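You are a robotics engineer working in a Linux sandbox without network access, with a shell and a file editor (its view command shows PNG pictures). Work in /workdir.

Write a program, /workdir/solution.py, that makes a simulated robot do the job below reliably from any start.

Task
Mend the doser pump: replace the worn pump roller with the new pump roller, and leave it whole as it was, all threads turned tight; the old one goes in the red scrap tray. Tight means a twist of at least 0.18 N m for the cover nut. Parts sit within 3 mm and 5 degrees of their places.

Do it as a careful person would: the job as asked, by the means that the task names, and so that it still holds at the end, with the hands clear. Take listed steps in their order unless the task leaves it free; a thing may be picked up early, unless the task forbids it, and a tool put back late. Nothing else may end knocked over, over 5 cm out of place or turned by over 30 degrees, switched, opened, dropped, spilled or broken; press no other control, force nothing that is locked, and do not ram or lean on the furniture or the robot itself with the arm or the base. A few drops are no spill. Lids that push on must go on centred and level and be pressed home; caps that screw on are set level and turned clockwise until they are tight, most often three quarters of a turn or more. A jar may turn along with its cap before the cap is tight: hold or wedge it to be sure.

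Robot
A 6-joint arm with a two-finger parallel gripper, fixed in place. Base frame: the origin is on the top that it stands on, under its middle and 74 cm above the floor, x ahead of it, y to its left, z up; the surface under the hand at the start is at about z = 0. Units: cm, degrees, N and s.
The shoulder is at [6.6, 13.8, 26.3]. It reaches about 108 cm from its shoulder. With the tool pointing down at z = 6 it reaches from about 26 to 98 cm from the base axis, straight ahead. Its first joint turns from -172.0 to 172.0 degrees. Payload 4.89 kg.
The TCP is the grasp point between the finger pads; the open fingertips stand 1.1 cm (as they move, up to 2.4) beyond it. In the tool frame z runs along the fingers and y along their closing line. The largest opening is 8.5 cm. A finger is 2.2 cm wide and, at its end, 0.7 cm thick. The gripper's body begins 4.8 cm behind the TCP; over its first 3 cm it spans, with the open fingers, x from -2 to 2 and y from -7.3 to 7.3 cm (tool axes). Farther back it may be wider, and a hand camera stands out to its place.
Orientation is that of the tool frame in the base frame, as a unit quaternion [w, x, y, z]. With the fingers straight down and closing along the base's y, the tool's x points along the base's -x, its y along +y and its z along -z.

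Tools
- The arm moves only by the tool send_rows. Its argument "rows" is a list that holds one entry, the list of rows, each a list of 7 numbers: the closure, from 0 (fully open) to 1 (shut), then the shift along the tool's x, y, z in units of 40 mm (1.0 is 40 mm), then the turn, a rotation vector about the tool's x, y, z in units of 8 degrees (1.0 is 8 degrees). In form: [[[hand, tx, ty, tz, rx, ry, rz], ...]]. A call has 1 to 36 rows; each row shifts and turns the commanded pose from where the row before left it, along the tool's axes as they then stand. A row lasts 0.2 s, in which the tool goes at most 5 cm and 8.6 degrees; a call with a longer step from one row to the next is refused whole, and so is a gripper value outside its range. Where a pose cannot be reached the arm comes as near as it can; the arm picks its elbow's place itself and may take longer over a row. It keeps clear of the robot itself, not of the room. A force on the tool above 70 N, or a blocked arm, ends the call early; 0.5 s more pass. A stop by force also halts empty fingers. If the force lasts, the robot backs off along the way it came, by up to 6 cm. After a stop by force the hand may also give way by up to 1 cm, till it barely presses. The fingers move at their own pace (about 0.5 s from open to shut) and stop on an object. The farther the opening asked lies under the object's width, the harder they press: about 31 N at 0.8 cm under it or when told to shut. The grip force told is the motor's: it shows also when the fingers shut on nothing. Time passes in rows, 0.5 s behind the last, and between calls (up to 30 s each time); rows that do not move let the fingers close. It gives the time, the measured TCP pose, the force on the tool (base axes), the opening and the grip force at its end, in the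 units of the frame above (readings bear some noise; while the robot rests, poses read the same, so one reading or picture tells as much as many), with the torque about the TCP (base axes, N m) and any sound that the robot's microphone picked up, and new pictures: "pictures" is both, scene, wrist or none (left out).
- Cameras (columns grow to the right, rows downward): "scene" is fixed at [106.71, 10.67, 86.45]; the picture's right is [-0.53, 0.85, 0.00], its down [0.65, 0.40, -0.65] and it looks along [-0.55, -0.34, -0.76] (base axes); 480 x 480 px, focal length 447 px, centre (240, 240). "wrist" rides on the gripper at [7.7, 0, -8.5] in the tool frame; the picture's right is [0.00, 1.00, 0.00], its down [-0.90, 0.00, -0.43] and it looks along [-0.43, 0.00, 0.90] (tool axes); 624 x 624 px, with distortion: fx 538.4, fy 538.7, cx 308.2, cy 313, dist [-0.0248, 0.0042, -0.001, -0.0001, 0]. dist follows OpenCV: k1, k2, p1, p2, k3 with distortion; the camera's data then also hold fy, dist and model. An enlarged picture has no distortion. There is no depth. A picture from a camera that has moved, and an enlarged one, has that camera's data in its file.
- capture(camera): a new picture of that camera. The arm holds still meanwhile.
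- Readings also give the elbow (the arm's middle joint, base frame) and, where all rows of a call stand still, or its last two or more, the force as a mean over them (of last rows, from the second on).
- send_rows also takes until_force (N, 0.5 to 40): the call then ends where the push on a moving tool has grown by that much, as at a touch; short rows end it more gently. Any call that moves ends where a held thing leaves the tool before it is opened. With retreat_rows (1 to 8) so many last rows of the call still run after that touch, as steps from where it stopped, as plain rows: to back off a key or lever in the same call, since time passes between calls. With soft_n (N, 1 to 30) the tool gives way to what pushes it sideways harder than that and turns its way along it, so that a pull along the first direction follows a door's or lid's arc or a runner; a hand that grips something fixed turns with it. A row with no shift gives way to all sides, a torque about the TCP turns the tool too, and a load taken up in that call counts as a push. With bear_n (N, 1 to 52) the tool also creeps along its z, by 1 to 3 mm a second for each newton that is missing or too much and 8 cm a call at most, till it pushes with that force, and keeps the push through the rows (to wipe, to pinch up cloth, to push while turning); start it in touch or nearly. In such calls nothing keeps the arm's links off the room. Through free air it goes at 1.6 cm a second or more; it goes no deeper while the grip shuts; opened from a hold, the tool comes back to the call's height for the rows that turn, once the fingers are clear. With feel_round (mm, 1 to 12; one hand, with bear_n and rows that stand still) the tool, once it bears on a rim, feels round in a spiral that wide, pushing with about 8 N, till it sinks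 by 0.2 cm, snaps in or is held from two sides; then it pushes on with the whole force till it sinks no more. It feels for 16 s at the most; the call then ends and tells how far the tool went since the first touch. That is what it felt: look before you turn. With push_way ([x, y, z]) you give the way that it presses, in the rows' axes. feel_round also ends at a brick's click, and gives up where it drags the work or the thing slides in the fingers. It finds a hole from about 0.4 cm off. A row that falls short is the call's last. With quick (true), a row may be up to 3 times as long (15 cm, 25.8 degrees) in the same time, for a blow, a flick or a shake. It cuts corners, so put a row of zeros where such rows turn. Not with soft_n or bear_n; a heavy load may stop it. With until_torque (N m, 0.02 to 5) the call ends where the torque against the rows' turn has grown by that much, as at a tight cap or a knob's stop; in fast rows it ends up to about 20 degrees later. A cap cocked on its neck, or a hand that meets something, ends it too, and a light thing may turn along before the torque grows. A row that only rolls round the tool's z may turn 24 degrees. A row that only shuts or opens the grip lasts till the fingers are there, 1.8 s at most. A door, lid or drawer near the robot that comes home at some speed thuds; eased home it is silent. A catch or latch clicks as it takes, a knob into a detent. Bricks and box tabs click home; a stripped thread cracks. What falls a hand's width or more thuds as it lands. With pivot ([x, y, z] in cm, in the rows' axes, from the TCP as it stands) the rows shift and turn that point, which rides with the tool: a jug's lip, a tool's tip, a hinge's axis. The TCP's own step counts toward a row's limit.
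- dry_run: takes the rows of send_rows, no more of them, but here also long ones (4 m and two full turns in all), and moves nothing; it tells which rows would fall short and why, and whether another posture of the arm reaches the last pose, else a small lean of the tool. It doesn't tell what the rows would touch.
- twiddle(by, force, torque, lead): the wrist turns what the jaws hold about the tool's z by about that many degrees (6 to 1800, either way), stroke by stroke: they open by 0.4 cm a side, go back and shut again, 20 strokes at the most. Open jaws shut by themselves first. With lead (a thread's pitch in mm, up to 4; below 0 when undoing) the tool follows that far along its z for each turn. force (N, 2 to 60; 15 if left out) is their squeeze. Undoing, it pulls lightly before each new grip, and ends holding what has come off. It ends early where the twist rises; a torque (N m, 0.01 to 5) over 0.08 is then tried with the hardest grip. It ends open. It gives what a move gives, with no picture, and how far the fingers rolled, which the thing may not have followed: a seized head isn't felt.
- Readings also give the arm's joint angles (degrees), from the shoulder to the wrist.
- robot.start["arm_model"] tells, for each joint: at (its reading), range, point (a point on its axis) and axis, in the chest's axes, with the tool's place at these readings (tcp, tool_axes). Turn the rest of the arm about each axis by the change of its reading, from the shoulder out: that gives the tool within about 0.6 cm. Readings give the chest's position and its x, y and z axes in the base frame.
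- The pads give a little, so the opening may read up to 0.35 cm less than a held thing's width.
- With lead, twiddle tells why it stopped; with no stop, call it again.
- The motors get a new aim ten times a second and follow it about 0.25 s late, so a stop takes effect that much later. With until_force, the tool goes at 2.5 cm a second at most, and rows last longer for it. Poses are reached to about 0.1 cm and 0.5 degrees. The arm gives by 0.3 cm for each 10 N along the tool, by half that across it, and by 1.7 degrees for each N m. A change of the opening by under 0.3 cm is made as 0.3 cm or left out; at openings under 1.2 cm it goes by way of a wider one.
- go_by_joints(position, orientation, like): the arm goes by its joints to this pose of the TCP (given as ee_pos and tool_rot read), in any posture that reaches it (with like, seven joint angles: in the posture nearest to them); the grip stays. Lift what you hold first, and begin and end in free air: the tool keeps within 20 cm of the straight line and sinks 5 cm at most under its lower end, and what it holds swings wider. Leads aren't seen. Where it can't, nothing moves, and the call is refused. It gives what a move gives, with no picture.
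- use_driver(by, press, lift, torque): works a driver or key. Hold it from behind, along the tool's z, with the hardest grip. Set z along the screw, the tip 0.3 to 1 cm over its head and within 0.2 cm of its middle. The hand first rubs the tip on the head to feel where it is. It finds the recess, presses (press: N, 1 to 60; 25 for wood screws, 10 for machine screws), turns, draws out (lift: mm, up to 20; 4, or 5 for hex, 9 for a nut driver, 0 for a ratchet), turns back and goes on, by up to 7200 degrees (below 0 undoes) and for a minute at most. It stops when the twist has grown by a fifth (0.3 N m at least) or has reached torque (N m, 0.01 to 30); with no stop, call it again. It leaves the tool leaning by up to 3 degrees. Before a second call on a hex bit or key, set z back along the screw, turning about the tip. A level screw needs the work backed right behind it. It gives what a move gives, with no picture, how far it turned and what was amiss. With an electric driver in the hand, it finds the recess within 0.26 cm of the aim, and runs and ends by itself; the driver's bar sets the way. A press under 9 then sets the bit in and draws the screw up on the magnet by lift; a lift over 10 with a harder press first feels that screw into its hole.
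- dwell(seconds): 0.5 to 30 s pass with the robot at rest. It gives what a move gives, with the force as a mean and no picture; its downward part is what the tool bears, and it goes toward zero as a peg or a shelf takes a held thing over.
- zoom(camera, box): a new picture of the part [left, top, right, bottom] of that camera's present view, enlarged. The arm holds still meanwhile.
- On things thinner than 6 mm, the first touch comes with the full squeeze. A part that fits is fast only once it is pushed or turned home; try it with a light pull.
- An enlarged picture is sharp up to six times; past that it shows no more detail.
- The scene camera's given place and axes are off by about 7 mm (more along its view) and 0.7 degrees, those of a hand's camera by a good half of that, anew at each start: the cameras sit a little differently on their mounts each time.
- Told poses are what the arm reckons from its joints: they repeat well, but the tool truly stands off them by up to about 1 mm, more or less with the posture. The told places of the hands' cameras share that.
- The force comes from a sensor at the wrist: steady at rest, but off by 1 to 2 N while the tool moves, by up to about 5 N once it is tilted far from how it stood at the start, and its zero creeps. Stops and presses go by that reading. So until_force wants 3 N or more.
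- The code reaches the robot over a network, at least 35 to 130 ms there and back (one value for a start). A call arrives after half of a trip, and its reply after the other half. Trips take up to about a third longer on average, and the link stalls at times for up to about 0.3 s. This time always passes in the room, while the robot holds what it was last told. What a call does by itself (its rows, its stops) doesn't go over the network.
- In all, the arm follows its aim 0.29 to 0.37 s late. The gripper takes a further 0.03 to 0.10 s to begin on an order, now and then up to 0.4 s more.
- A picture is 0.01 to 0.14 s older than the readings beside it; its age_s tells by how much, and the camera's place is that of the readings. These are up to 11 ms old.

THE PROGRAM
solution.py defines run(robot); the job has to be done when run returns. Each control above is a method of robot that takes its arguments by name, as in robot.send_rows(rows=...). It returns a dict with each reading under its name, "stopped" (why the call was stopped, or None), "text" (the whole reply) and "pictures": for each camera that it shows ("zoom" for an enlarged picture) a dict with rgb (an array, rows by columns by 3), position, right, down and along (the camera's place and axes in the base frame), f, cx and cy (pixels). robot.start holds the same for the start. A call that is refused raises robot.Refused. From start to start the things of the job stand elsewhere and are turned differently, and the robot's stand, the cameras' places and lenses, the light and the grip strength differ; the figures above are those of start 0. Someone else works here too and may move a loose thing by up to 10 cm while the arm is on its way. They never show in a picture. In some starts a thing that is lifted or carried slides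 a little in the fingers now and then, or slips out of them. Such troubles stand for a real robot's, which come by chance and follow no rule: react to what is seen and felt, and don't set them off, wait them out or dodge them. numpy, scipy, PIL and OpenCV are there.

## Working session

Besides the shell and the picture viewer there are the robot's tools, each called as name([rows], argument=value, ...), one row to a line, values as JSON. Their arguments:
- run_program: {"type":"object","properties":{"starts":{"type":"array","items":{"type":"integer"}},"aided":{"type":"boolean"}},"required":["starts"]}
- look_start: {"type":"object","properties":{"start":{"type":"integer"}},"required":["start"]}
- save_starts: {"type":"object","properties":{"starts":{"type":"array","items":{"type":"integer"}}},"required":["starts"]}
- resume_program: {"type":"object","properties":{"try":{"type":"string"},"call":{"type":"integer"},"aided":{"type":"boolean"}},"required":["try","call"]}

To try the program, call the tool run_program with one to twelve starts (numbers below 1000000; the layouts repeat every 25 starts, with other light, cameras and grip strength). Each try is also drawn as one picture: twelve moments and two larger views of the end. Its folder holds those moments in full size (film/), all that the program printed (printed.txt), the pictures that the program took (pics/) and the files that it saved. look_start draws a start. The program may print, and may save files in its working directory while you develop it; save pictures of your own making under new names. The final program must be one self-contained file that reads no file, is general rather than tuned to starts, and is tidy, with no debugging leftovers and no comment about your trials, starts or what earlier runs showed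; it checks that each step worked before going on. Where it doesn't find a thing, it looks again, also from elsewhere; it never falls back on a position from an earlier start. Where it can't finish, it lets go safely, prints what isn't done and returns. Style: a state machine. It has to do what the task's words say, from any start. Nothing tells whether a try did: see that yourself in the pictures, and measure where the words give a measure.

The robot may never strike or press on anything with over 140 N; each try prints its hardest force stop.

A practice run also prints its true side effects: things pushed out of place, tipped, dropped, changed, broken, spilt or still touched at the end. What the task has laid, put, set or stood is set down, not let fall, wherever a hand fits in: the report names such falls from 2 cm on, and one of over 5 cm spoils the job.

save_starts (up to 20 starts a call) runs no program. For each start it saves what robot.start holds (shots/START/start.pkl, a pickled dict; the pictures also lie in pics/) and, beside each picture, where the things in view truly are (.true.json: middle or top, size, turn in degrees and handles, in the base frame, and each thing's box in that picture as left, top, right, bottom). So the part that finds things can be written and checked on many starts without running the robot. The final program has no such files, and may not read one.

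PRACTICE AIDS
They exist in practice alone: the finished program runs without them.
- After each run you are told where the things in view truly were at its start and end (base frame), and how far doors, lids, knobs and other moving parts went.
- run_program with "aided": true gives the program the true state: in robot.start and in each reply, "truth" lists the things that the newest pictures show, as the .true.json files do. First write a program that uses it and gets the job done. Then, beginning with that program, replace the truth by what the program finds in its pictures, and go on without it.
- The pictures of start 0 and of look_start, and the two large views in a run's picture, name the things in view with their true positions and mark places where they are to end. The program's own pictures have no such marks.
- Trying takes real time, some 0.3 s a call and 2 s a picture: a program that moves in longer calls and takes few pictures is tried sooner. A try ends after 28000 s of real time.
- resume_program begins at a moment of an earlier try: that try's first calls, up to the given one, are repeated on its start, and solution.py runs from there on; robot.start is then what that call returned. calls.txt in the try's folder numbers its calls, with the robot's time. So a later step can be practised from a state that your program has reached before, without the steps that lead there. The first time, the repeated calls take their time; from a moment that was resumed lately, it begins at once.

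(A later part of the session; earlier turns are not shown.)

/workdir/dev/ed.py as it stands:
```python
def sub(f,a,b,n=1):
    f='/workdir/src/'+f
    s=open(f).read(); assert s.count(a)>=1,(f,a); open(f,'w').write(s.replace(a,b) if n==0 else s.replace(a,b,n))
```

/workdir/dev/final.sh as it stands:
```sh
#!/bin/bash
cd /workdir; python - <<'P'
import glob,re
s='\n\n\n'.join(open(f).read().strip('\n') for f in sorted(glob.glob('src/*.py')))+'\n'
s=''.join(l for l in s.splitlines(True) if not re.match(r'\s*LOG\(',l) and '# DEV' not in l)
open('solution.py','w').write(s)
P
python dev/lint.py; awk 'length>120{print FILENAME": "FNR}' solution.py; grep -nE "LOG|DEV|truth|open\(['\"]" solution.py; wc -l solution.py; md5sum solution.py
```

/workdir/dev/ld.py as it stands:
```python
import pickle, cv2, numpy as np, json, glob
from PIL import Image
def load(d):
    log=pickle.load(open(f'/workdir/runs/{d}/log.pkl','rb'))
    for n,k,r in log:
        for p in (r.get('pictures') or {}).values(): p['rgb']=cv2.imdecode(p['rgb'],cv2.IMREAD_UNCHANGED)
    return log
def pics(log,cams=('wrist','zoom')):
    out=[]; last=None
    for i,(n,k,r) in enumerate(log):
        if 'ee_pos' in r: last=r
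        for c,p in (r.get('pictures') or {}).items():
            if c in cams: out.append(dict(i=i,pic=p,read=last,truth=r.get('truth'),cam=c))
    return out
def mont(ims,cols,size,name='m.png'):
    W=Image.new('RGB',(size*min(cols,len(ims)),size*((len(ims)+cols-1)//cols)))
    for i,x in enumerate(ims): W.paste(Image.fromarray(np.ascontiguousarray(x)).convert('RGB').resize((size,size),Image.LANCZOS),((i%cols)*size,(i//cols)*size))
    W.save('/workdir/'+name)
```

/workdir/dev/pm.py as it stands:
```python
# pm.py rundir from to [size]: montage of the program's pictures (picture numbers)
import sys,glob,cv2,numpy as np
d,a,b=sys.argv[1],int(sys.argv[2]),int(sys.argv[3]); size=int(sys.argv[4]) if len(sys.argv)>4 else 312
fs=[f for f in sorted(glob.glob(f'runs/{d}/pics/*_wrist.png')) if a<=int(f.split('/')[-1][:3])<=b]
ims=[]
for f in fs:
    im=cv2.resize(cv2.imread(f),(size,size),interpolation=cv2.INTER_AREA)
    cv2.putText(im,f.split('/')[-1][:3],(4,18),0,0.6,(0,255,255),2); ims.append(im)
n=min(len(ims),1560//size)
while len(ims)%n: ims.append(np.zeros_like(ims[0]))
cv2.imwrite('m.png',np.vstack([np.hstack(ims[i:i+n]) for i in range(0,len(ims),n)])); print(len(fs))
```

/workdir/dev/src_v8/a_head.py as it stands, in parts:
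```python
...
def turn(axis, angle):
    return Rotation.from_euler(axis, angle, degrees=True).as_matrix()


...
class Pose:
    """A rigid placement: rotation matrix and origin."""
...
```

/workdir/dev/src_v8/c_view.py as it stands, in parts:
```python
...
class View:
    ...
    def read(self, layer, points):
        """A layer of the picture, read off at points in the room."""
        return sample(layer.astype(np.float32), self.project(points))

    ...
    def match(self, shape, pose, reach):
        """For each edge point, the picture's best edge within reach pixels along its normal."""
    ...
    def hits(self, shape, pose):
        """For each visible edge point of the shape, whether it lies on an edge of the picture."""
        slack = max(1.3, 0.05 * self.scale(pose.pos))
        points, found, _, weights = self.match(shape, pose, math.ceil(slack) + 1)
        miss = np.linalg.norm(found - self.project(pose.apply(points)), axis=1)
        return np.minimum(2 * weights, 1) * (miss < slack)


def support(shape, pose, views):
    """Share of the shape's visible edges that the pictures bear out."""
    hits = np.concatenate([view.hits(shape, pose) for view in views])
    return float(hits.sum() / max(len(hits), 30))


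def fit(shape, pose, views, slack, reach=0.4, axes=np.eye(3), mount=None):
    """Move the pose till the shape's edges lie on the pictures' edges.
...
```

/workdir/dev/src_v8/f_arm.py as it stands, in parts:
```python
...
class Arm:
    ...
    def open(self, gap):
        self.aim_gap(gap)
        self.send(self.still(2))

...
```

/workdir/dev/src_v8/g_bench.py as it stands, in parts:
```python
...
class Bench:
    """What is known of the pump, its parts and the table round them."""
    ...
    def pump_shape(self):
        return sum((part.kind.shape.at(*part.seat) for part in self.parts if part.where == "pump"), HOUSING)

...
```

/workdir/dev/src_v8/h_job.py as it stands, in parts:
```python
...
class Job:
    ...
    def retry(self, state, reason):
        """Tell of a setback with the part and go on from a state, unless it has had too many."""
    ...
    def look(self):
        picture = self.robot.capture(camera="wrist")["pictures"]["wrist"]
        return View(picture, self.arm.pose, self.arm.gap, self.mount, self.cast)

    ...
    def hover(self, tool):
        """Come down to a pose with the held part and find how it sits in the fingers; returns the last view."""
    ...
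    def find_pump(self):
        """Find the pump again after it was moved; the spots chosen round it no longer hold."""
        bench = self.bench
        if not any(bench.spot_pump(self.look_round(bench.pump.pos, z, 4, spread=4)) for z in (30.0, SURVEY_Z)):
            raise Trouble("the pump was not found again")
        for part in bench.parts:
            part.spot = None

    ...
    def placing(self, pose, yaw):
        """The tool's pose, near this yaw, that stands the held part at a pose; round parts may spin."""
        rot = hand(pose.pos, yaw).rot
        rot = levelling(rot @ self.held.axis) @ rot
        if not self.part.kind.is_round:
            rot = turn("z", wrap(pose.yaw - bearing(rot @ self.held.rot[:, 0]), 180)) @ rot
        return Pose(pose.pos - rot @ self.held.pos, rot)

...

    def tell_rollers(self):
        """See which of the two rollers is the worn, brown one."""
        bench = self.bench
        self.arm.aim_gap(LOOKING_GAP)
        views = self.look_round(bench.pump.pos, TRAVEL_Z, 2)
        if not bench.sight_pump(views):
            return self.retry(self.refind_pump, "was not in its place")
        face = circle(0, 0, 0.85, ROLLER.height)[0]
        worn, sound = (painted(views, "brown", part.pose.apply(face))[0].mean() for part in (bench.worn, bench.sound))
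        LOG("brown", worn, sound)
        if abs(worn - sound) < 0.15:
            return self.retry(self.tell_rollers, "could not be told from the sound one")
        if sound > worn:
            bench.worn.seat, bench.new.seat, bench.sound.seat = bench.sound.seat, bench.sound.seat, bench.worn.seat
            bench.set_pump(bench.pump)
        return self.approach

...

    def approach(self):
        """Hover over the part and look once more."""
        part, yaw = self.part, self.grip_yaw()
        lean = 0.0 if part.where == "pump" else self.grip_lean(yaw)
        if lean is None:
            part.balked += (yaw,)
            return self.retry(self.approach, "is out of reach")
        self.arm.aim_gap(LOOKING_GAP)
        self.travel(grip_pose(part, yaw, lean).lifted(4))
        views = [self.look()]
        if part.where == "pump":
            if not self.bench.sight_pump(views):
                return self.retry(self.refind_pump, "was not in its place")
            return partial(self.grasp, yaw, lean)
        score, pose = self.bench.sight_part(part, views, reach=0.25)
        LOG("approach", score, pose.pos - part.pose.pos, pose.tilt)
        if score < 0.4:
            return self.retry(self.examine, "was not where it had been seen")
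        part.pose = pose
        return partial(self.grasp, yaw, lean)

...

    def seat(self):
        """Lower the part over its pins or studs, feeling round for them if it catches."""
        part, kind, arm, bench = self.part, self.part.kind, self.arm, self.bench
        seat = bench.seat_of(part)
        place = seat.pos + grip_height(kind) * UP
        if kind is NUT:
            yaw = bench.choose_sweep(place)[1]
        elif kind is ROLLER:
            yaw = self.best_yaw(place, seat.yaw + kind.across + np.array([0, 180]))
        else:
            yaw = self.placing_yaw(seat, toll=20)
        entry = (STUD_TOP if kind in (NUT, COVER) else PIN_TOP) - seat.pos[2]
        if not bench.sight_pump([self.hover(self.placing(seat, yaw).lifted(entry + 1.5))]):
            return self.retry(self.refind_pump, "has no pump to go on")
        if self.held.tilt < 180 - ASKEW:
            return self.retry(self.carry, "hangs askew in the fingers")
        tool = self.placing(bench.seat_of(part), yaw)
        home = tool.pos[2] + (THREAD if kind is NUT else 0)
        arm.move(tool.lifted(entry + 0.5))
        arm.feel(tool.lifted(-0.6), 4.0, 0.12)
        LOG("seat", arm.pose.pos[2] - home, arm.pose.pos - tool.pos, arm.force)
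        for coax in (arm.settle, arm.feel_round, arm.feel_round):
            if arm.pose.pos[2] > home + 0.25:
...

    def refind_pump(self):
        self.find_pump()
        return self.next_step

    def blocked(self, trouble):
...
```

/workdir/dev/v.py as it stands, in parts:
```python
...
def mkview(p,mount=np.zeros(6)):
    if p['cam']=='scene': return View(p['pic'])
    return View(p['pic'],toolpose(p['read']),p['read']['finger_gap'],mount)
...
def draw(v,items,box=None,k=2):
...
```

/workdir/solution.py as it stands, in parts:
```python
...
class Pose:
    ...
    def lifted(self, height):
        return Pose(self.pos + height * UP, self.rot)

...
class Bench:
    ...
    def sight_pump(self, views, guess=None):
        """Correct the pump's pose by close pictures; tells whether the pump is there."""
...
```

```bash
cd /workdir && python - <<'P'
import glob,re,collections,numpy as np
D=collections.defaultdict(list)
for f in sorted(glob.glob('runs/02[589]_start*/trace.txt')):
    step=''
    for l in open(f):
        w=l.split()
        if len(w)<3: continue
        if w[1]=='STEP': step=' '.join(x for x in w[2:] if not x.isdigit()); continue
        n=[float(x) for x in re.findall(r'-?\d+\.?\d*',' '.join(w[2:]))]
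        if w[1]=='pump': D['pump (>.37)'].append(n[-1])
        elif w[1]=='check' and n: D['check (>.4) '+step].append(n[0])
        elif w[1] in('approach','examine') and n[0]>0.25: D[w[1]+' '+step].append(n[0])
        elif w[1]=='brown': D['brown diff (>.15)'].append(abs(n[0]-n[1]))
        elif w[1]=='held': D['held (>.35) '+step].append(max(float(x) for x in l.split('[')[1].split(']')[0].split()))
        elif w[1]=='tray': D['tray (>.8)'].append(n[-2]/max(n[-1],1))
        elif w[1]=='spotted' and 'new' in l and not step: D['spot new (>.5)'].append(n[0])
for k in sorted(D): print(f'{k:42s} n={len(D[k]):4d} lowest',np.sort(D[k])[:3].round(2),'median',np.median(D[k]).round(2))
P
```

```text
approach cover nut loose                   n=   3 lowest [0.76 0.86 0.93] median 0.86
approach cover nut pump                    n=  76 lowest [0.7  0.75 0.78] median 0.85
approach cover pump                        n=  38 lowest [0.67 0.68 0.69] median 0.85
approach new roller pump                   n=  41 lowest [0.66 0.72 0.74] median 0.83
approach rotor bridge pump                 n=  36 lowest [0.71 0.75 0.76] median 0.8
brown diff (>.15)                          n=  36 lowest [0.83 0.83 0.87] median 0.92
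check (>.4) cover loose                    n=  12 lowest [0.67 0.77 0.78] median 0.86
check (>.4) cover nut loose                n=  24 lowest [0.67 0.77 0.77] median 0.82
check (>.4) cover nut pump                 n=  72 lowest [0.77 0.77 0.78] median 0.87
check (>.4) cover pump                     n=  36 lowest [0.61 0.62 0.63] median 0.68
check (>.4) new roller pump                n=  36 lowest [0.69 0.72 0.72] median 0.81
check (>.4) rotor bridge loose             n=  12 lowest [0.74 0.76 0.76] median 0.78
check (>.4) rotor bridge pump              n=  36 lowest [0.68 0.7  0.71] median 0.76
check (>.4) worn roller tray               n=  12 lowest [0.8  0.83 0.83] median 0.88
examine cover nut loose                    n=   3 lowest [0.8  0.8  0.81] median 0.8
examine cover nut pump                     n=  76 lowest [0.65 0.69 0.69] median 0.8
examine cover pump                         n=  36 lowest [0.85 0.86 0.87] median 0.97
examine new roller pump                    n=  41 lowest [0.35 0.72 0.78] median 0.86
examine rotor bridge pump                  n=  36 lowest [0.67 0.68 0.69] median 0.76
held (>.35) cover loose                    n=  36 lowest [0.55 0.56 0.57] median 0.69
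held (>.35) cover nut loose                n=  73 lowest [0.69 0.69 0.72] median 0.86
held (>.35) cover nut pump                 n=  72 lowest [0.62 0.64 0.71] median 0.84
held (>.35) cover pump                     n=  36 lowest [0.56 0.56 0.57] median 0.68
held (>.35) new roller pump                n=  39 lowest [0.64 0.68 0.69] median 0.75
held (>.35) rotor bridge loose             n=  36 lowest [0.68 0.7  0.71] median 0.76
held (>.35) rotor bridge pump              n=  36 lowest [0.62 0.63 0.63] median 0.74
held (>.35) worn roller tray               n=  36 lowest [0.67 0.69 0.7 ] median 0.79
pump (>.37)                                n= 612 lowest [0.42 0.43 0.49] median 0.68
spot new (>.5)                             n=  37 lowest [0.   0.66 0.72] median 0.92
tray (>.8)                                 n=  36 lowest [1. 1. 1.] median 1.0
```

run_program(starts=[20001,21027,22055,23081,24107,25134,26160,27188,28215,29242,30269,31296], aided=false)

```text
start 20001: the program ran to its end; ended at 854 s after 397 calls; force stops 0; side effects: none; picture: runs/032_start20001/film.png
truly, at the start (base frame, cm): doser pump middle [54.6, -30.4, 4.8], turned -170.0 degrees; pump roller middle [52.7, -6.7, 1.2], turned -177.0 degrees; pump roller middle [55.2, -33.9, 7.4], turned -170.0 degrees; rotor bridge middle [54.8, -31.4, 9.7], turned -170.0 degrees; pump cover middle [54.8, -31.4, 9.4], turned -170.0 degrees; cover nut middle [61.5, -30.2, 9.6], turned -170.0 degrees; cover nut middle [48.1, -32.6, 9.6], turned -170.0 degrees; worn pump roller middle [54.3, -29.0, 7.4], turned -170.0 degrees; doser scrap tray top [28.4, -23.8, 0.4], turned 158.0 degrees; amber cup middle [35.5, -47.0, 4.6], turned -4.0 degrees; red scrap tray middle [28.4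, -23.8, 1.5], turned 158.0 degrees
truly, at the end (base frame, cm): doser pump middle [54.5, -30.3, 4.8], turned -170.0 degrees; pump roller middle [54.3, -28.8, 7.4], turned -148.0 degrees; pump roller middle [55.1, -33.8, 7.4], turned -170.0 degrees; rotor bridge middle [54.7, -31.3, 9.7], turned -170.0 degrees; pump cover middle [54.7, -31.3, 9.4], turned -170.0 degrees; cover nut middle [61.4, -30.1, 9.6], turned 73.0 degrees; cover nut middle [48.0, -32.5, 9.6], turned -63.0 degrees; worn pump roller middle [28.4, -23.9, 1.6], turned -45.0 degrees; doser scrap tray top [28.4, -23.8, 0.4], turned 158.0 degrees; amber cup middle [35.5, -47.0, 4.6], turned -4.0 degrees; doser pump leaflet middle [77.3, -53.1, 13.3], turned -177.0 degrees; red scrap tray middle [28.4, -23.8, 1.5], turned 158.0 degrees; yellow parts board middle [83.4, -26.4, 1.1], turned 172.0 degrees
The pump is mended.

start 21027: the program ran to its end; ended at 878 s after 405 calls; force stops 0; side effects: none; picture: runs/032_start21027/film.png
truly, at the start (base frame, cm): doser pump middle [55.5, -31.6, 4.8], turned 178.0 degrees; pump roller middle [60.4, -3.3, 1.2], turned 141.0 degrees; pump roller middle [55.4, -35.0, 7.4], turned 178.0 degrees; rotor bridge middle [55.5, -32.5, 9.7], turned 178.0 degrees; pump cover middle [55.5, -32.5, 9.4], turned 178.0 degrees; cover nut middle [62.3, -32.8, 9.6], turned 178.0 degrees; cover nut middle [48.7, -32.3, 9.6], turned 178.0 degrees; worn pump roller middle [55.6, -30.1, 7.4], turned 178.0 degrees; doser scrap tray top [30.7, -21.3, 0.4], turned 32.0 degrees; red scrap tray middle [30.7, -21.3, 1.5], turned 32.0 degrees; amber cup middle [35.5, -47.0, 4.6], turned -4.0 degrees
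truly, at the end (base frame, cm): doser pump middle [55.5, -31.5, 4.8], turned 177.0 degrees; pump roller middle [55.5, -30.0, 7.4], turned 154.0 degrees; pump roller middle [55.3, -35.0, 7.4], turned 177.0 degrees; rotor bridge middle [55.4, -32.5, 9.7], turned 178.0 degrees; pump cover middle [55.4, -32.5, 9.4], turned 178.0 degrees; cover nut middle [62.2, -32.8, 9.6], turned 109.0 degrees; cover nut middle [48.6, -32.2, 9.6], turned -42.0 degrees; worn pump roller middle [30.8, -21.3, 1.6], turned -90.0 degrees; doser scrap tray top [30.7, -21.3, 0.4], turned 32.0 degrees; amber cup middle [35.5, -47.0, 4.6], turned -4.0 degrees; doser pump leaflet middle [76.2, -52.9, 13.3], turned -177.0 degrees; red scrap tray middle [30.7, -21.3, 1.5], turned 32.0 degrees
The pump is mended.

start 22055: the program ran to its end; ended at 880 s after 399 calls; force stops 0; side effects: none; picture: runs/032_start22055/film.png
truly, at the start (base frame, cm): doser pump middle [58.1, -13.0, 4.8], turned 176.0 degrees; pump roller middle [55.1, -28.3, 1.2], turned 47.0 degrees; pump roller middle [57.8, -16.5, 7.4], turned 176.0 degrees; rotor bridge middle [58.0, -14.0, 9.7], turned 176.0 degrees; pump cover middle [58.0, -14.0, 9.4], turned 176.0 degrees; cover nut middle [64.8, -14.4, 9.6], turned 176.0 degrees; cover nut middle [51.2, -13.5, 9.6], turned 176.0 degrees; worn pump roller middle [58.2, -11.5, 7.4], turned 176.0 degrees; doser scrap tray top [31.4, -23.7, 0.4], turned 89.0 degrees; doser pump leaflet middle [72.2, -48.6, 13.3], turned -177.0 degrees; yellow parts board middle [84.4, -20.7, 1.1], turned 173.0 degrees; red scrap tray middle [31.4, -23.7, 1.5], turned 89.0 degrees; amber cup middle [35.5, -47.0, 4.6], turned -4.0 degrees
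truly, at the end (base frame, cm): doser pump middle [57.9, -12.8, 4.8], turned 176.0 degrees; pump roller middle [58.0, -11.3, 7.4], turned 88.0 degrees; pump roller middle [57.7, -16.3, 7.4], turned 176.0 degrees; rotor bridge middle [57.9, -13.8, 9.7], turned 176.0 degrees; pump cover middle [57.8, -13.8, 9.4], turned 176.0 degrees; cover nut middle [64.6, -14.3, 9.6], turned 117.0 degrees; cover nut middle [51.0, -13.3, 9.6], turned -35.0 degrees; worn pump roller middle [31.6, -23.6, 1.6], turned -91.0 degrees; doser scrap tray top [31.4, -23.7, 0.4], turned 89.0 degrees; yellow parts board middle [84.4, -20.7, 1.1], turned 173.0 degrees; red scrap tray middle [31.4, -23.7, 1.5], turned 89.0 degrees; doser pump leaflet middle [72.2, -48.6, 13.3], turned -177.0 degrees
The pump is mended.

start 23081: the program ran to its end; ended at 873 s after 395 calls; force stops 0; side effects: none; picture: runs/032_start23081/film.png
truly, at the start (base frame, cm): doser pump middle [44.6, -5.0, 4.8], turned -82.0 degrees; pump roller middle [35.3, 13.3, 2.0], turned 95.0 degrees; pump roller middle [48.0, -4.5, 7.4], turned -82.0 degrees; rotor bridge middle [45.6, -4.9, 9.7], turned -82.0 degrees; pump cover middle [45.6, -4.9, 9.4], turned -82.0 degrees; cover nut middle [44.6, 1.9, 9.6], turned -82.0 degrees; cover nut middle [46.5, -11.6, 9.6], turned -82.0 degrees; worn pump roller middle [43.1, -5.2, 7.4], turned -82.0 degrees; doser scrap tray top [61.3, -32.2, 0.4], turned 142.0 degrees; doser pump leaflet middle [52.3, 24.1, 13.3], turned -46.0 degrees; yellow parts board middle [24.7, 13.1, 1.1], turned -34.0 degrees; amber cup middle [75.3, -8.8, 4.6], turned 131.0 degrees
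truly, at the end (base frame, cm): doser pump middle [44.5, -5.0, 4.8], turned -82.0 degrees; pump roller middle [43.0, -5.2, 7.4], turned 133.0 degrees; pump roller middle [48.0, -4.4, 7.4], turned -82.0 degrees; rotor bridge middle [45.5, -4.8, 9.7], turned -82.0 degrees; pump cover middle [45.5, -4.8, 9.4], turned -82.0 degrees; cover nut middle [44.5, 1.9, 9.6], turned -171.0 degrees; cover nut middle [46.5, -11.5, 9.6], turned 55.0 degrees; worn pump roller middle [61.1, -32.4, 1.6], turned 156.0 degrees; doser scrap tray top [61.3, -32.2, 0.4], turned 142.0 degrees; doser pump leaflet middle [52.3, 24.1, 13.3], turned -46.0 degrees; amber cup middle [75.3, -8.8, 4.6], turned 131.0 degrees; yellow parts board middle [24.7, 13.1, 1.1], turned -34.0 degrees
The pump is mended.

start 24107: the program ran to its end; ended at 864 s after 395 calls; force stops 0; side effects: none; picture: runs/032_start24107/film.png
truly, at the start (base frame, cm): doser pump middle [60.2, -21.9, 4.8], turned -158.0 degrees; pump roller middle [64.9, -36.6, 1.2], turned 178.0 degrees; pump roller middle [61.5, -25.2, 7.4], turned -158.0 degrees; rotor bridge middle [60.6, -22.8, 9.7], turned -158.0 degrees; pump cover middle [60.6, -22.8, 9.4], turned -158.0 degrees; cover nut middle [66.9, -20.3, 9.6], turned -158.0 degrees; cover nut middle [54.3, -25.4, 9.6], turned -158.0 degrees; worn pump roller middle [59.7, -20.5, 7.4], turned -158.0 degrees; doser scrap tray top [29.5, -23.9, 0.4], turned -162.0 degrees; amber cup middle [35.5, -47.0, 4.6], turned -4.0 degrees; red scrap tray middle [29.5, -23.9, 1.5], turned -162.0 degrees; doser pump leaflet middle [71.8, -54.9, 13.3], turned 180.0 degrees
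truly, at the end (base frame, cm): doser pump middle [60.2, -22.0, 4.8], turned -158.0 degrees; pump roller middle [59.7, -20.6, 7.4], turned 134.0 degrees; pump roller middle [61.5, -25.2, 7.4], turned -158.0 degrees; rotor bridge middle [60.6, -22.9, 9.7], turned -158.0 degrees; pump cover middle [60.6, -22.9, 9.4], turned -158.0 degrees; cover nut middle [66.9, -20.4, 9.6], turned 52.0 degrees; cover nut middle [54.2, -25.4, 9.6], turned -125.0 degrees; worn pump roller middle [29.4, -23.9, 1.6], turned -38.0 degrees; doser scrap tray top [29.5, -23.9, 0.4], turned -162.0 degrees; doser pump leaflet middle [71.8, -54.9, 13.3], turned 180.0 degrees; yellow parts board middle [86.8, -23.7, 1.1], turned -164.0 degrees
The pump is mended.

start 25134: the program ran to its end; ended at 890 s after 396 calls; force stops 0; side effects: none; picture: runs/032_start25134/film.png
truly, at the start (base frame, cm): doser pump middle [40.8, -15.1, 4.8], turned -79.0 degrees; pump roller middle [48.7, -1.8, 1.2], turned 21.0 degrees; pump roller middle [44.3, -14.5, 7.4], turned -79.0 degrees; rotor bridge middle [41.8, -15.0, 9.7], turned -79.0 degrees; pump cover middle [41.8, -15.0, 9.4], turned -79.0 degrees; cover nut middle [40.5, -8.3, 9.6], turned -79.0 degrees; cover nut middle [43.1, -21.6, 9.6], turned -79.0 degrees; worn pump roller middle [39.4, -15.4, 7.4], turned -79.0 degrees; doser scrap tray top [62.1, -30.4, 0.4], turned -46.0 degrees; red scrap tray middle [62.1, -30.4, 1.5], turned -46.0 degrees
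truly, at the end (base frame, cm): doser pump middle [40.7, -15.1, 4.8], turned -79.0 degrees; pump roller middle [39.3, -15.3, 7.4], turned -57.0 degrees; pump roller middle [44.2, -14.4, 7.4], turned -79.0 degrees; rotor bridge middle [41.7, -14.9, 9.7], turned -79.0 degrees; pump cover middle [41.7, -14.9, 9.4], turned -79.0 degrees; cover nut middle [40.4, -8.2, 9.6], turned 163.0 degrees; cover nut middle [43.0, -21.6, 9.6], turned 1.0 degrees; worn pump roller middle [62.0, -30.5, 1.6], turned 165.0 degrees; doser scrap tray top [62.1, -30.4, 0.4], turned -46.0 degrees; red scrap tray middle [62.1, -30.4, 1.5], turned -46.0 degrees; amber cup middle [71.8, -5.3, 4.6], turned 131.0 degrees
The pump is mended.

start 26160: the program ran to its end; ended at 947 s after 428 calls; force stops 0; side effects: none; picture: runs/032_start26160/film.png
truly, at the start (base frame, cm): doser pump middle [53.6, -5.1, 4.8], turned -180.0 degrees; pump roller middle [71.4, -30.8, 2.0], turned -151.0 degrees; pump roller middle [53.6, -8.6, 7.4], turned -180.0 degrees; rotor bridge middle [53.6, -6.1, 9.7], turned -180.0 degrees; pump cover middle [53.6, -6.1, 9.4], turned -180.0 degrees; cover nut middle [60.4, -6.1, 9.6], turned -180.0 degrees; cover nut middle [46.8, -6.2, 9.6], turned -180.0 degrees; worn pump roller middle [53.6, -3.6, 7.4], turned -180.0 degrees; doser scrap tray top [29.3, -23.3, 0.4], turned -148.0 degrees; amber cup middle [35.5, -47.0, 4.6], turned -4.0 degrees; red scrap tray middle [29.3, -23.3, 1.5], turned -148.0 degrees
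truly, at the end (base frame, cm): doser pump middle [53.5, -5.1, 4.8], turned 180.0 degrees; pump roller middle [53.5, -3.5, 7.4], turned 159.0 degrees; pump roller middle [53.5, -8.6, 7.4], turned 180.0 degrees; rotor bridge middle [53.5, -6.0, 9.7], turned 180.0 degrees; pump cover middle [53.6, -6.0, 9.4], turned 180.0 degrees; cover nut middle [60.3, -6.1, 9.6], turned -102.0 degrees; cover nut middle [46.7, -6.0, 9.6], turned -30.0 degrees; worn pump roller middle [29.1, -23.4, 1.6], turned -45.0 degrees; doser scrap tray top [29.3, -23.3, 0.4], turned -148.0 degrees; red scrap tray middle [29.3, -23.3, 1.5], turned -148.0 degrees
Setback: the cover nut 2 was not where it had been seen.
Setback: the cover nut 2 had to be stood up.
The pump is mended.

start 27188: the program ran to its end; ended at 867 s after 410 calls; force stops 0; side effects: none; picture: runs/032_start27188/film.png
truly, at the start (base frame, cm): doser pump middle [58.7, -22.4, 4.8], turned -153.0 degrees; pump roller middle [69.2, -38.7, 1.2], turned 42.0 degrees; pump roller middle [60.3, -25.6, 7.4], turned -153.0 degrees; rotor bridge middle [59.2, -23.3, 9.7], turned -153.0 degrees; pump cover middle [59.2, -23.3, 9.4], turned -153.0 degrees; cover nut middle [65.3, -20.3, 9.6], turned -153.0 degrees; cover nut middle [53.1, -26.4, 9.6], turned -153.0 degrees; worn pump roller middle [58.1, -21.1, 7.4], turned -153.0 degrees; doser scrap tray top [31.7, -22.9, 0.4], turned -154.0 degrees; doser pump leaflet middle [72.6, -52.5, 13.3], turned -179.0 degrees; amber cup middle [35.5, -47.0, 4.6], turned -4.0 degrees; red scrap tray middle [31.7, -22.9, 1.5], turned -154.0 degrees
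truly, at the end (base frame, cm): doser pump middle [58.6, -22.5, 4.8], turned -154.0 degrees; pump roller middle [57.9, -21.2, 7.4], turned 30.0 degrees; pump roller middle [60.2, -25.6, 7.4], turned -154.0 degrees; rotor bridge middle [59.1, -23.4, 9.7], turned -154.0 degrees; pump cover middle [59.1, -23.4, 9.4], turned -153.0 degrees; cover nut middle [65.1, -20.4, 9.6], turned 87.0 degrees; cover nut middle [53.0, -26.4, 9.6], turned -36.0 degrees; worn pump roller middle [31.7, -22.9, 1.6], turned -90.0 degrees; doser scrap tray top [31.7, -22.9, 0.4], turned -154.0 degrees; doser pump leaflet middle [72.6, -52.5, 13.3], turned -179.0 degrees; red scrap tray middle [31.7, -22.9, 1.5], turned -154.0 degrees; amber cup middle [35.5, -47.0, 4.6], turned -4.0 degrees
Setback: the new roller could not be gripped.
The pump is mended.

start 28215: the program ran to its end; ended at 880 s after 402 calls; force stops 0; side effects: none; picture: runs/032_start28215/film.png
truly, at the start (base frame, cm): doser pump middle [54.9, -16.3, 4.8], turned -175.0 degrees; pump roller middle [91.1, -30.1, 2.0], turned -128.0 degrees; pump roller middle [55.3, -19.8, 7.4], turned -175.0 degrees; rotor bridge middle [55.0, -17.3, 9.7], turned -175.0 degrees; pump cover middle [55.0, -17.3, 9.4], turned -175.0 degrees; cover nut middle [61.8, -16.7, 9.6], turned -175.0 degrees; cover nut middle [48.3, -17.9, 9.6], turned -175.0 degrees; worn pump roller middle [54.8, -14.8, 7.4], turned -175.0 degrees; doser scrap tray top [28.9, -24.9, 0.4], turned 168.0 degrees; amber cup middle [35.5, -47.0, 4.6], turned -4.0 degrees; doser pump leaflet middle [71.9, -53.2, 13.3], turned 177.0 degrees; red scrap tray middle [28.9, -24.9, 1.5], turned 168.0 degrees
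truly, at the end (base frame, cm): doser pump middle [54.8, -16.3, 4.8], turned -176.0 degrees; pump roller middle [54.7, -14.8, 7.4], turned 147.0 degrees; pump roller middle [55.1, -19.7, 7.4], turned -176.0 degrees; rotor bridge middle [54.9, -17.2, 9.7], turned -176.0 degrees; pump cover middle [54.9, -17.2, 9.4], turned -176.0 degrees; cover nut middle [61.7, -16.8, 9.6], turned 126.0 degrees; cover nut middle [48.1, -17.8, 9.6], turned 78.0 degrees; worn pump roller middle [29.1, -25.0, 1.6], turned -45.0 degrees; doser scrap tray top [28.9, -24.9, 0.4], turned 168.0 degrees; red scrap tray middle [28.9, -24.9, 1.5], turned 168.0 degrees
The pump is mended.

start 29242: the program ran to its end; ended at 856 s after 392 calls; force stops 0; side effects: none; picture: runs/032_start29242/film.png
truly, at the start (base frame, cm): doser pump middle [58.0, -23.2, 4.8], turned 174.0 degrees; pump roller middle [73.8, -19.4, 2.0], turned 180.0 degrees; pump roller middle [57.7, -26.7, 7.4], turned 174.0 degrees; rotor bridge middle [57.9, -24.2, 9.7], turned 174.0 degrees; pump cover middle [57.9, -24.2, 9.4], turned 174.0 degrees; cover nut middle [64.7, -24.9, 9.6], turned 174.0 degrees; cover nut middle [51.1, -23.5, 9.6], turned 174.0 degrees; worn pump roller middle [58.2, -21.7, 7.4], turned 174.0 degrees; doser scrap tray top [30.0, -28.9, 0.4], turned 155.0 degrees
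truly, at the end (base frame, cm): doser pump middle [57.9, -23.0, 4.8], turned 174.0 degrees; pump roller middle [58.1, -21.5, 7.4], turned 101.0 degrees; pump roller middle [57.6, -26.5, 7.4], turned 174.0 degrees; rotor bridge middle [57.8, -24.0, 9.7], turned 174.0 degrees; pump cover middle [57.8, -23.9, 9.4], turned 174.0 degrees; cover nut middle [64.6, -24.6, 9.6], turned 37.0 degrees; cover nut middle [51.1, -23.3, 9.6], turned -98.0 degrees; worn pump roller middle [30.2, -29.1, 1.6], turned -105.0 degrees; doser scrap tray top [30.0, -28.9, 0.4], turned 155.0 degrees; doser pump leaflet middle [70.7, -49.8, 13.3], turned 169.0 degrees; yellow parts board middle [83.0, -19.4, 1.1], turned 160.0 degrees; amber cup middle [35.5, -47.0, 4.6], turned -4.0 degrees; red scrap tray middle [30.0, -28.9, 1.5], turned 155.0 degrees
The pump is mended.

start 30269: the program ran to its end; ended at 892 s after 403 calls; force stops 0; side effects: none; picture: runs/032_start30269/film.png
truly, at the start (base frame, cm): doser pump middle [59.4, -27.5, 4.8], turned -134.0 degrees; pump roller middle [77.5, -26.0, 2.0], turned 46.0 degrees; pump roller middle [61.9, -29.9, 7.4], turned -134.0 degrees; rotor bridge middle [60.1, -28.2, 9.7], turned -134.0 degrees; pump cover middle [60.1, -28.2, 9.4], turned -134.0 degrees; cover nut middle [64.9, -23.3, 9.6], turned -134.0 degrees; cover nut middle [55.4, -33.1, 9.6], turned -134.0 degrees; worn pump roller middle [58.3, -26.4, 7.4], turned -134.0 degrees; doser scrap tray top [29.8, -23.7, 0.4], turned -83.0 degrees; amber cup middle [35.5, -47.0, 4.6], turned -4.0 degrees; red scrap tray middle [29.8, -23.7, 1.5], turned -83.0 degrees; doser pump leaflet middle [75.4, -50.7, 13.3], turned -179.0 degrees
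truly, at the end (base frame, cm): doser pump middle [59.3, -27.5, 4.8], turned -135.0 degrees; pump roller middle [58.3, -26.4, 7.4], turned 107.0 degrees; pump roller middle [61.8, -29.9, 7.4], turned -135.0 degrees; rotor bridge middle [60.0, -28.2, 9.7], turned -135.0 degrees; pump cover middle [60.0, -28.2, 9.4], turned -135.0 degrees; cover nut middle [64.8, -23.4, 9.6], turned 81.0 degrees; cover nut middle [55.2, -33.0, 9.6], turned -45.0 degrees; worn pump roller middle [29.9, -23.7, 1.6], turned -44.0 degrees; doser scrap tray top [29.8, -23.7, 0.4], turned -83.0 degrees; doser pump leaflet middle [75.4, -50.7, 13.3], turned -179.0 degrees; amber cup middle [35.5, -47.0, 4.6], turned -4.0 degrees; yellow parts board middle [87.6, -24.9, 1.1], turned 166.0 degrees
The pump is mended.

start 31296: the program ran to its end; ended at 898 s after 406 calls; force stops 0; side effects: none; picture: runs/032_start31296/film.png
truly, at the start (base frame, cm): doser pump middle [54.3, -21.8, 4.8], turned 152.0 degrees; pump roller middle [89.8, -34.0, 2.0], turned 157.0 degrees; pump roller middle [52.7, -24.9, 7.4], turned 152.0 degrees; rotor bridge middle [53.8, -22.7, 9.7], turned 152.0 degrees; pump cover middle [53.8, -22.7, 9.4], turned 152.0 degrees; cover nut middle [59.9, -25.9, 9.6], turned 152.0 degrees; cover nut middle [47.8, -19.6, 9.6], turned 152.0 degrees; worn pump roller middle [55.0, -20.5, 7.4], turned 152.0 degrees; doser scrap tray top [28.9, -26.8, 0.4], turned 77.0 degrees; amber cup middle [35.5, -47.0, 4.6], turned -4.0 degrees; glass cloth middle [-0.1, -34.0, 2.4], its own corners [[8.4, -28.8, 1.3], [4.0, -41.6, 0.1], [-2.1, -34.6, 5.8], [-8.5, -20.9, 0.2]], 25% lying open; red scrap tray middle [28.9, -26.8, 1.5], turned 77.0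 degrees
truly, at the end (base frame, cm): doser pump middle [54.2, -21.8, 4.8], turned 152.0 degrees; pump roller middle [55.0, -20.5, 7.4], turned 115.0 degrees; pump roller middle [52.6, -24.9, 7.4], turned 152.0 degrees; rotor bridge middle [53.7, -22.7, 9.7], turned 152.0 degrees; pump cover middle [53.8, -22.7, 9.4], turned 152.0 degrees; cover nut middle [59.8, -25.9, 9.6], turned 43.0 degrees; cover nut middle [47.7, -19.5, 9.6], turned -126.0 degrees; worn pump roller middle [29.2, -26.7, 1.6], turned -45.0 degrees; doser scrap tray top [28.9, -26.8, 0.4], turned 77.0 degrees; red scrap tray middle [28.9, -26.8, 1.5], turned 77.0 degrees; amber cup middle [35.5, -47.0, 4.6], turned -4.0 degrees; doser pump leaflet middle [73.8, -53.4, 13.3], turned -178.0 degrees
The pump is mended.
```

```bash
cd /workdir && md5sum solution.py && for d in runs/032_start*; do echo $d twiddles $(grep -c twiddle $d/calls.txt) $(cmp -s $d/solution.py solution.py && echo same); done; grep -H -B3 -E "^ *[0-9]+ pump .* 0\.(4[0-9]|5[0-2])$" runs/02[589]_start*/trace.txt | cut -c1-150; ls runs/032_start27188/pics | grep png | sed 's/_wrist.png//' | tr '\n' ' '; echo; ls runs/032_start26160/pics | grep png | sed 's/_wrist.png//' | tr '\n' ' '; python dev/pm.py 032_start27188 238 282 260
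```

```text
5166e58c920dd2844a8c06e2e5b629d9  solution.py
runs/032_start20001 twiddles 2 same
runs/032_start21027 twiddles 2 same
runs/032_start22055 twiddles 2 same
runs/032_start23081 twiddles 3 same
runs/032_start24107 twiddles 2 same
runs/032_start25134 twiddles 2 same
runs/032_start26160 twiddles 2 same
runs/032_start27188 twiddles 2 same
runs/032_start28215 twiddles 2 same
runs/032_start29242 twiddles 2 same
runs/032_start30269 twiddles 2 same
runs/032_start31296 twiddles 2 same
runs/025_start101/trace.txt- 255 pump [0.01 0.01] 0.05 0.59
runs/025_start101/trace.txt- 257 seat 0.06 [0.01 -0.07 0.06] [0.50 0.20 -0.10]
runs/025_start101/trace.txt- 258 -- check
runs/025_start101/trace.txt: 261 pump [-0.01 -0.00] -0.03 0.51
--
runs/025_start108/trace.txt-  22 -- next_step
runs/025_start108/trace.txt-  22 STEP cover nut 1 loose
runs/025_start108/trace.txt-  22 -- approach
runs/025_start108/trace.txt:  25 pump [0.01 0.02] -0.05 0.50
--
runs/025_start108/trace.txt- 396 stroke 2166.12 True [46.39 -17.18 12.71] [0.00 -0.30 0.30]
runs/025_start108/trace.txt- 399 twiddle inger_gap: 3.84 | finger_force: 0.1 | joint angles: [-40.9, 10.9, 0.0, 131.6, 142.3, 89.9, 34.5] | elbow: [12
runs/025_start108/trace.txt- 400 -- check
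runs/025_start108/trace.txt: 403 pump [-0.01 -0.05] -0.08 0.50
--
runs/025_start110/trace.txt-  22 -- next_step
runs/025_start110/trace.txt-  22 STEP cover nut 1 loose
runs/025_start110/trace.txt-  22 -- approach
runs/025_start110/trace.txt:  25 pump [0.02 0.02] -0.06 0.52
--
runs/028_start217/trace.txt- 337 -- carry
runs/028_start217/trace.txt- 337 -- seat
runs/028_start217/trace.txt- 341 held [0.84 0.76 0.71 0.73 0.61] [0.08 -0.03 0.01] [-0.04 0.57 0.00]
runs/028_start217/trace.txt: 341 pump [-0.04 0.03] -0.05 0.43
--
runs/028_start217/trace.txt- 383 stroke 2159.51 True [64.64 -24.82 12.74] [-0.50 -0.40 1.00]
runs/028_start217/trace.txt- 386 twiddle  finger_gap: 3.84 | finger_force: 0.0 | joint angles: [-35.1, 31.8, 0.0, 98.8, 130.8, 90.2, 35.9] | elbow: [2
runs/028_start217/trace.txt- 387 -- check
runs/028_start217/trace.txt: 390 pump [0.03 -0.06] 0.05 0.50
--
runs/028_start219/trace.txt- 337 -- carry
runs/028_start219/trace.txt- 337 -- seat
runs/028_start219/trace.txt- 341 held [0.87 0.83 0.82 0.74 0.82] [-0.11 0.07 0.00] [0.23 0.37 -0.00]
runs/028_start219/trace.txt: 341 pump [0.06 -0.02] 0.04 0.42
--
runs/028_start222/trace.txt- 336 -- carry
runs/028_start222/trace.txt- 336 -- seat
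runs/028_start222/trace.txt- 340 held [0.84 0.83 0.69 0.84 0.61] [-0.15 0.09 -0.00] [0.19 -0.61 -0.00]
runs/028_start222/trace.txt: 340 pump [-0.05 -0.01] -0.36 0.49
--
runs/029_start307/trace.txt- 344 -- carry
runs/029_start307/trace.txt- 344 -- seat
runs/029_start307/trace.txt- 348 held [0.84 0.84 0.63 0.76 0.65] [-0.02 -0.04 -0.00] [-0.21 -0.24 0.00]
runs/029_start307/trace.txt: 348 pump [-0.03 -0.01] -0.22 0.51
000_scene.png 000 002_scene.png 005 007 010 012 015 017 020 022 025 027 031 089 091 099 103 155 157 165 167 173 176 183 185 192 194 202 204 206 208 215 217 219 221 223 231 233 235 238 246 248 251 258 260 268 271 273 276 282 284 291 293 295 298 305 307 313 315 317 320 328 330 384 386 389 392 398 400 452 454 456 
000_scene.png 000 002_scene.png 005 007 010 012 015 017 020 022 025 027 031 089 092 100 104 155 157 165 167 174 176 184 186 193 195 202 204 206 209 215 217 219 221 224 231 233 235 239 245 247 254 256 258 261 268 270 276 278 280 283 290 292 298 300 303 306 313 315 368 370 372 375 377 379 382 405 407 411 417 419 471 473 475 11
```

View /workdir/m.png

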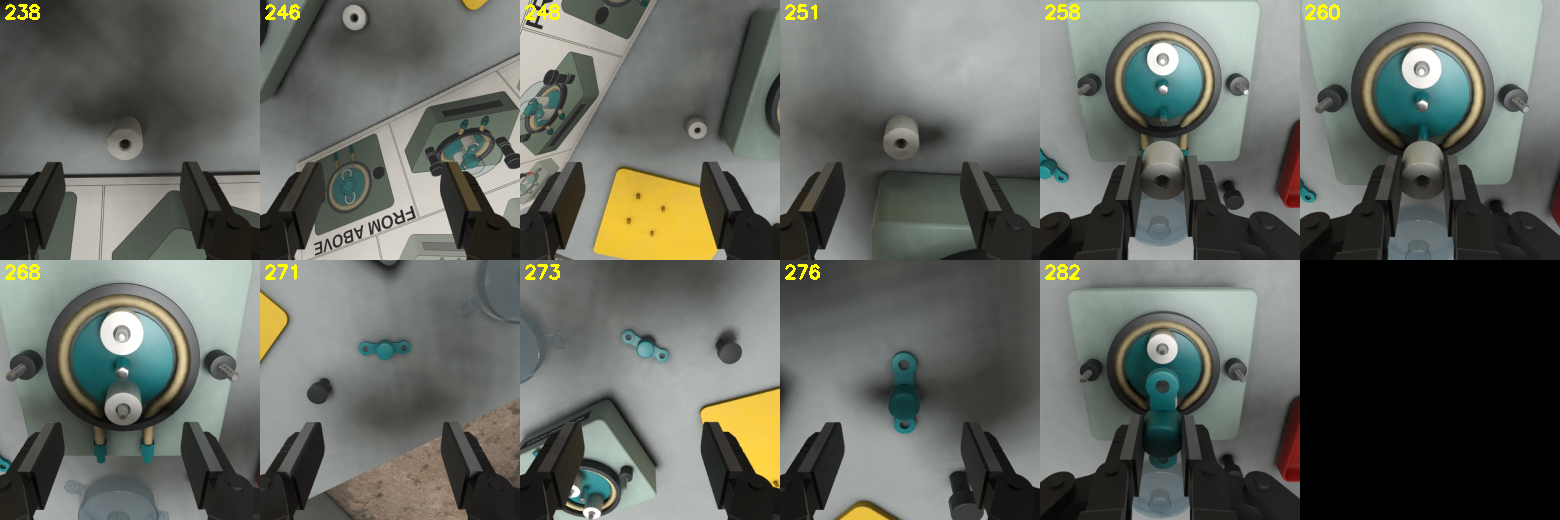

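```bash
cd /workdir && cat > /tmp/b.py <<'P'
exec(open('/workdir/dev/v.py').read())
import re
ims=[]
for run,call in (('028_start219',341),('028_start217',341),('028_start222',340)):
    log=load(run); tr=[l for l in open(f'/workdir/runs/{run}/trace.txt') if int(l.split()[0])<=call]
    nums=lambda l:[float(x) for x in re.findall(r'-?\d+\.?\d*',l)]
    v=nums([l for l in tr if re.match(r' *\d+ survey ',l)][-1]); pump=Pose(v[2:5],turn('z',v[5])); mount=np.r_[v[6:9],np.radians(v[9:12])]
    for l in tr:
        if re.match(r' *\d+ pump ',l): n=nums(l); pump=Pose(pump.pos+(n[1],n[2],0),turn('z',pump.yaw+n[3]))
    b=Bench(); b.nuts[1].where='hand'; b.worn.where='tray'; b.new.where='pump'; sh=b.pump_shape()
    ps=[p for p in pics(log,('wrist',)) if p['i']<=call][-2:]; vs=[mkview(p,mount) for p in ps]
    pose=fit(sh,pump,vs,(0.3,0.3,0,0,0,1.5),0.25)
    print(run,[ (len(v.hits(sh,pose)),round(support(sh,pose,[v]),2)) for v in vs])
    ims.append(draw(vs[-1],[(sh,pose)],k=1))
mont(ims,3,520)
P
python /tmp/b.py; python dev/pm.py 032_start26160 368 408 260 >/dev/null; cp m.png m1.png; python /tmp/b.py >/dev/null
```

```text
028_start219 [(624, 0.48), (536, 0.42)]
028_start217 [(637, 0.51), (439, 0.39)]
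028_start222 [(608, 0.59), (466, 0.5)]
```

View /workdir/m.png

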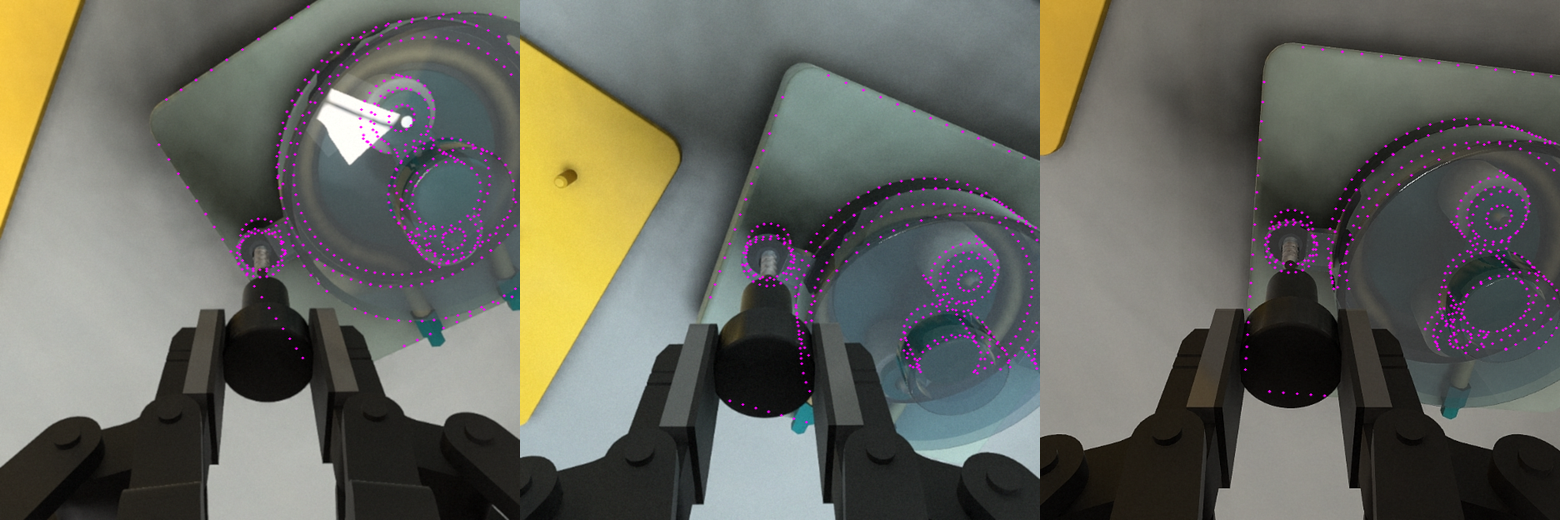

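```bash
cd /workdir && cp solution.py dev/solution_run032.py && python - <<'P'
import sys
sys.path.insert(0,'dev')
from ed import sub
sub('h_job.py','def tell_rollers(self):','def tell_rollers(self, pump_found=False):')
sub('h_job.py','''        if not bench.sight_pump(views):
            return self.retry(self.refind_pump, "was not in its place")
        face''','''        if not (bench.sight_pump(views) or pump_found):
            return partial(self.refind_pump, self.tell_rollers)
        face''')
sub('h_job.py','def approach(self):','def approach(self, pump_found=False):')
sub('h_job.py','''            if not self.bench.sight_pump(views):
                return self.retry(self.refind_pump, "was not in its place")
''','''            if not (self.bench.sight_pump(views) or pump_found):
                return partial(self.refind_pump, self.approach)
''')
sub('h_job.py','def seat(self):','def seat(self, pump_found=False):')
sub('h_job.py','''        if not bench.sight_pump([self.hover(self.placing(seat, yaw).lifted(entry + 1.5))]):
            return self.retry(self.refind_pump, "has no pump to go on")
''','''        view = self.hover(self.placing(seat, yaw).lifted(entry + 1.5))
        if not (bench.sight_pump([view]) or pump_found):
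            return partial(self.refind_pump, self.seat)
''')
sub('h_job.py','''    def refind_pump(self):
        self.find_pump()
        return self.next_step
''','''    def refind_pump(self, state):
        """Find the pump from higher up; the state then goes on even if the hand's shadow dims its close look."""
        self.find_pump()
        return self.retry(partial(state, pump_found=True), "had to wait till the pump was found again")
''')
sub('h_job.py','"""Find the pump again after it was moved; the spots chosen round it no longer hold."""','"""Find the pump again; as it may have been moved, the spots chosen round it no longer hold."""')
P
grep -n "refind_pump" src/h_job.py; bash dev/final.sh
cat > dev/x6.py <<'P'

# practice only: every single close look at the pump counts as too dim
_sight=Bench.sight_pump
Bench.sight_pump=lambda self,views,guess=None: False if len(views)==1 else _sight(self,views,guess)
P
bash dev/build.sh dev/x6.py
```

```text
301:            return partial(self.refind_pump, self.tell_rollers)
376:                return partial(self.refind_pump, self.approach)
517:            return partial(self.refind_pump, self.seat)
598:    def refind_pump(self, state):
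undefined in move {'stride'}
attributes set, never read: set()
1718 solution.py
0470af09c6adcb2fbb3999befc05e438  solution.py
1778 solution.py
```

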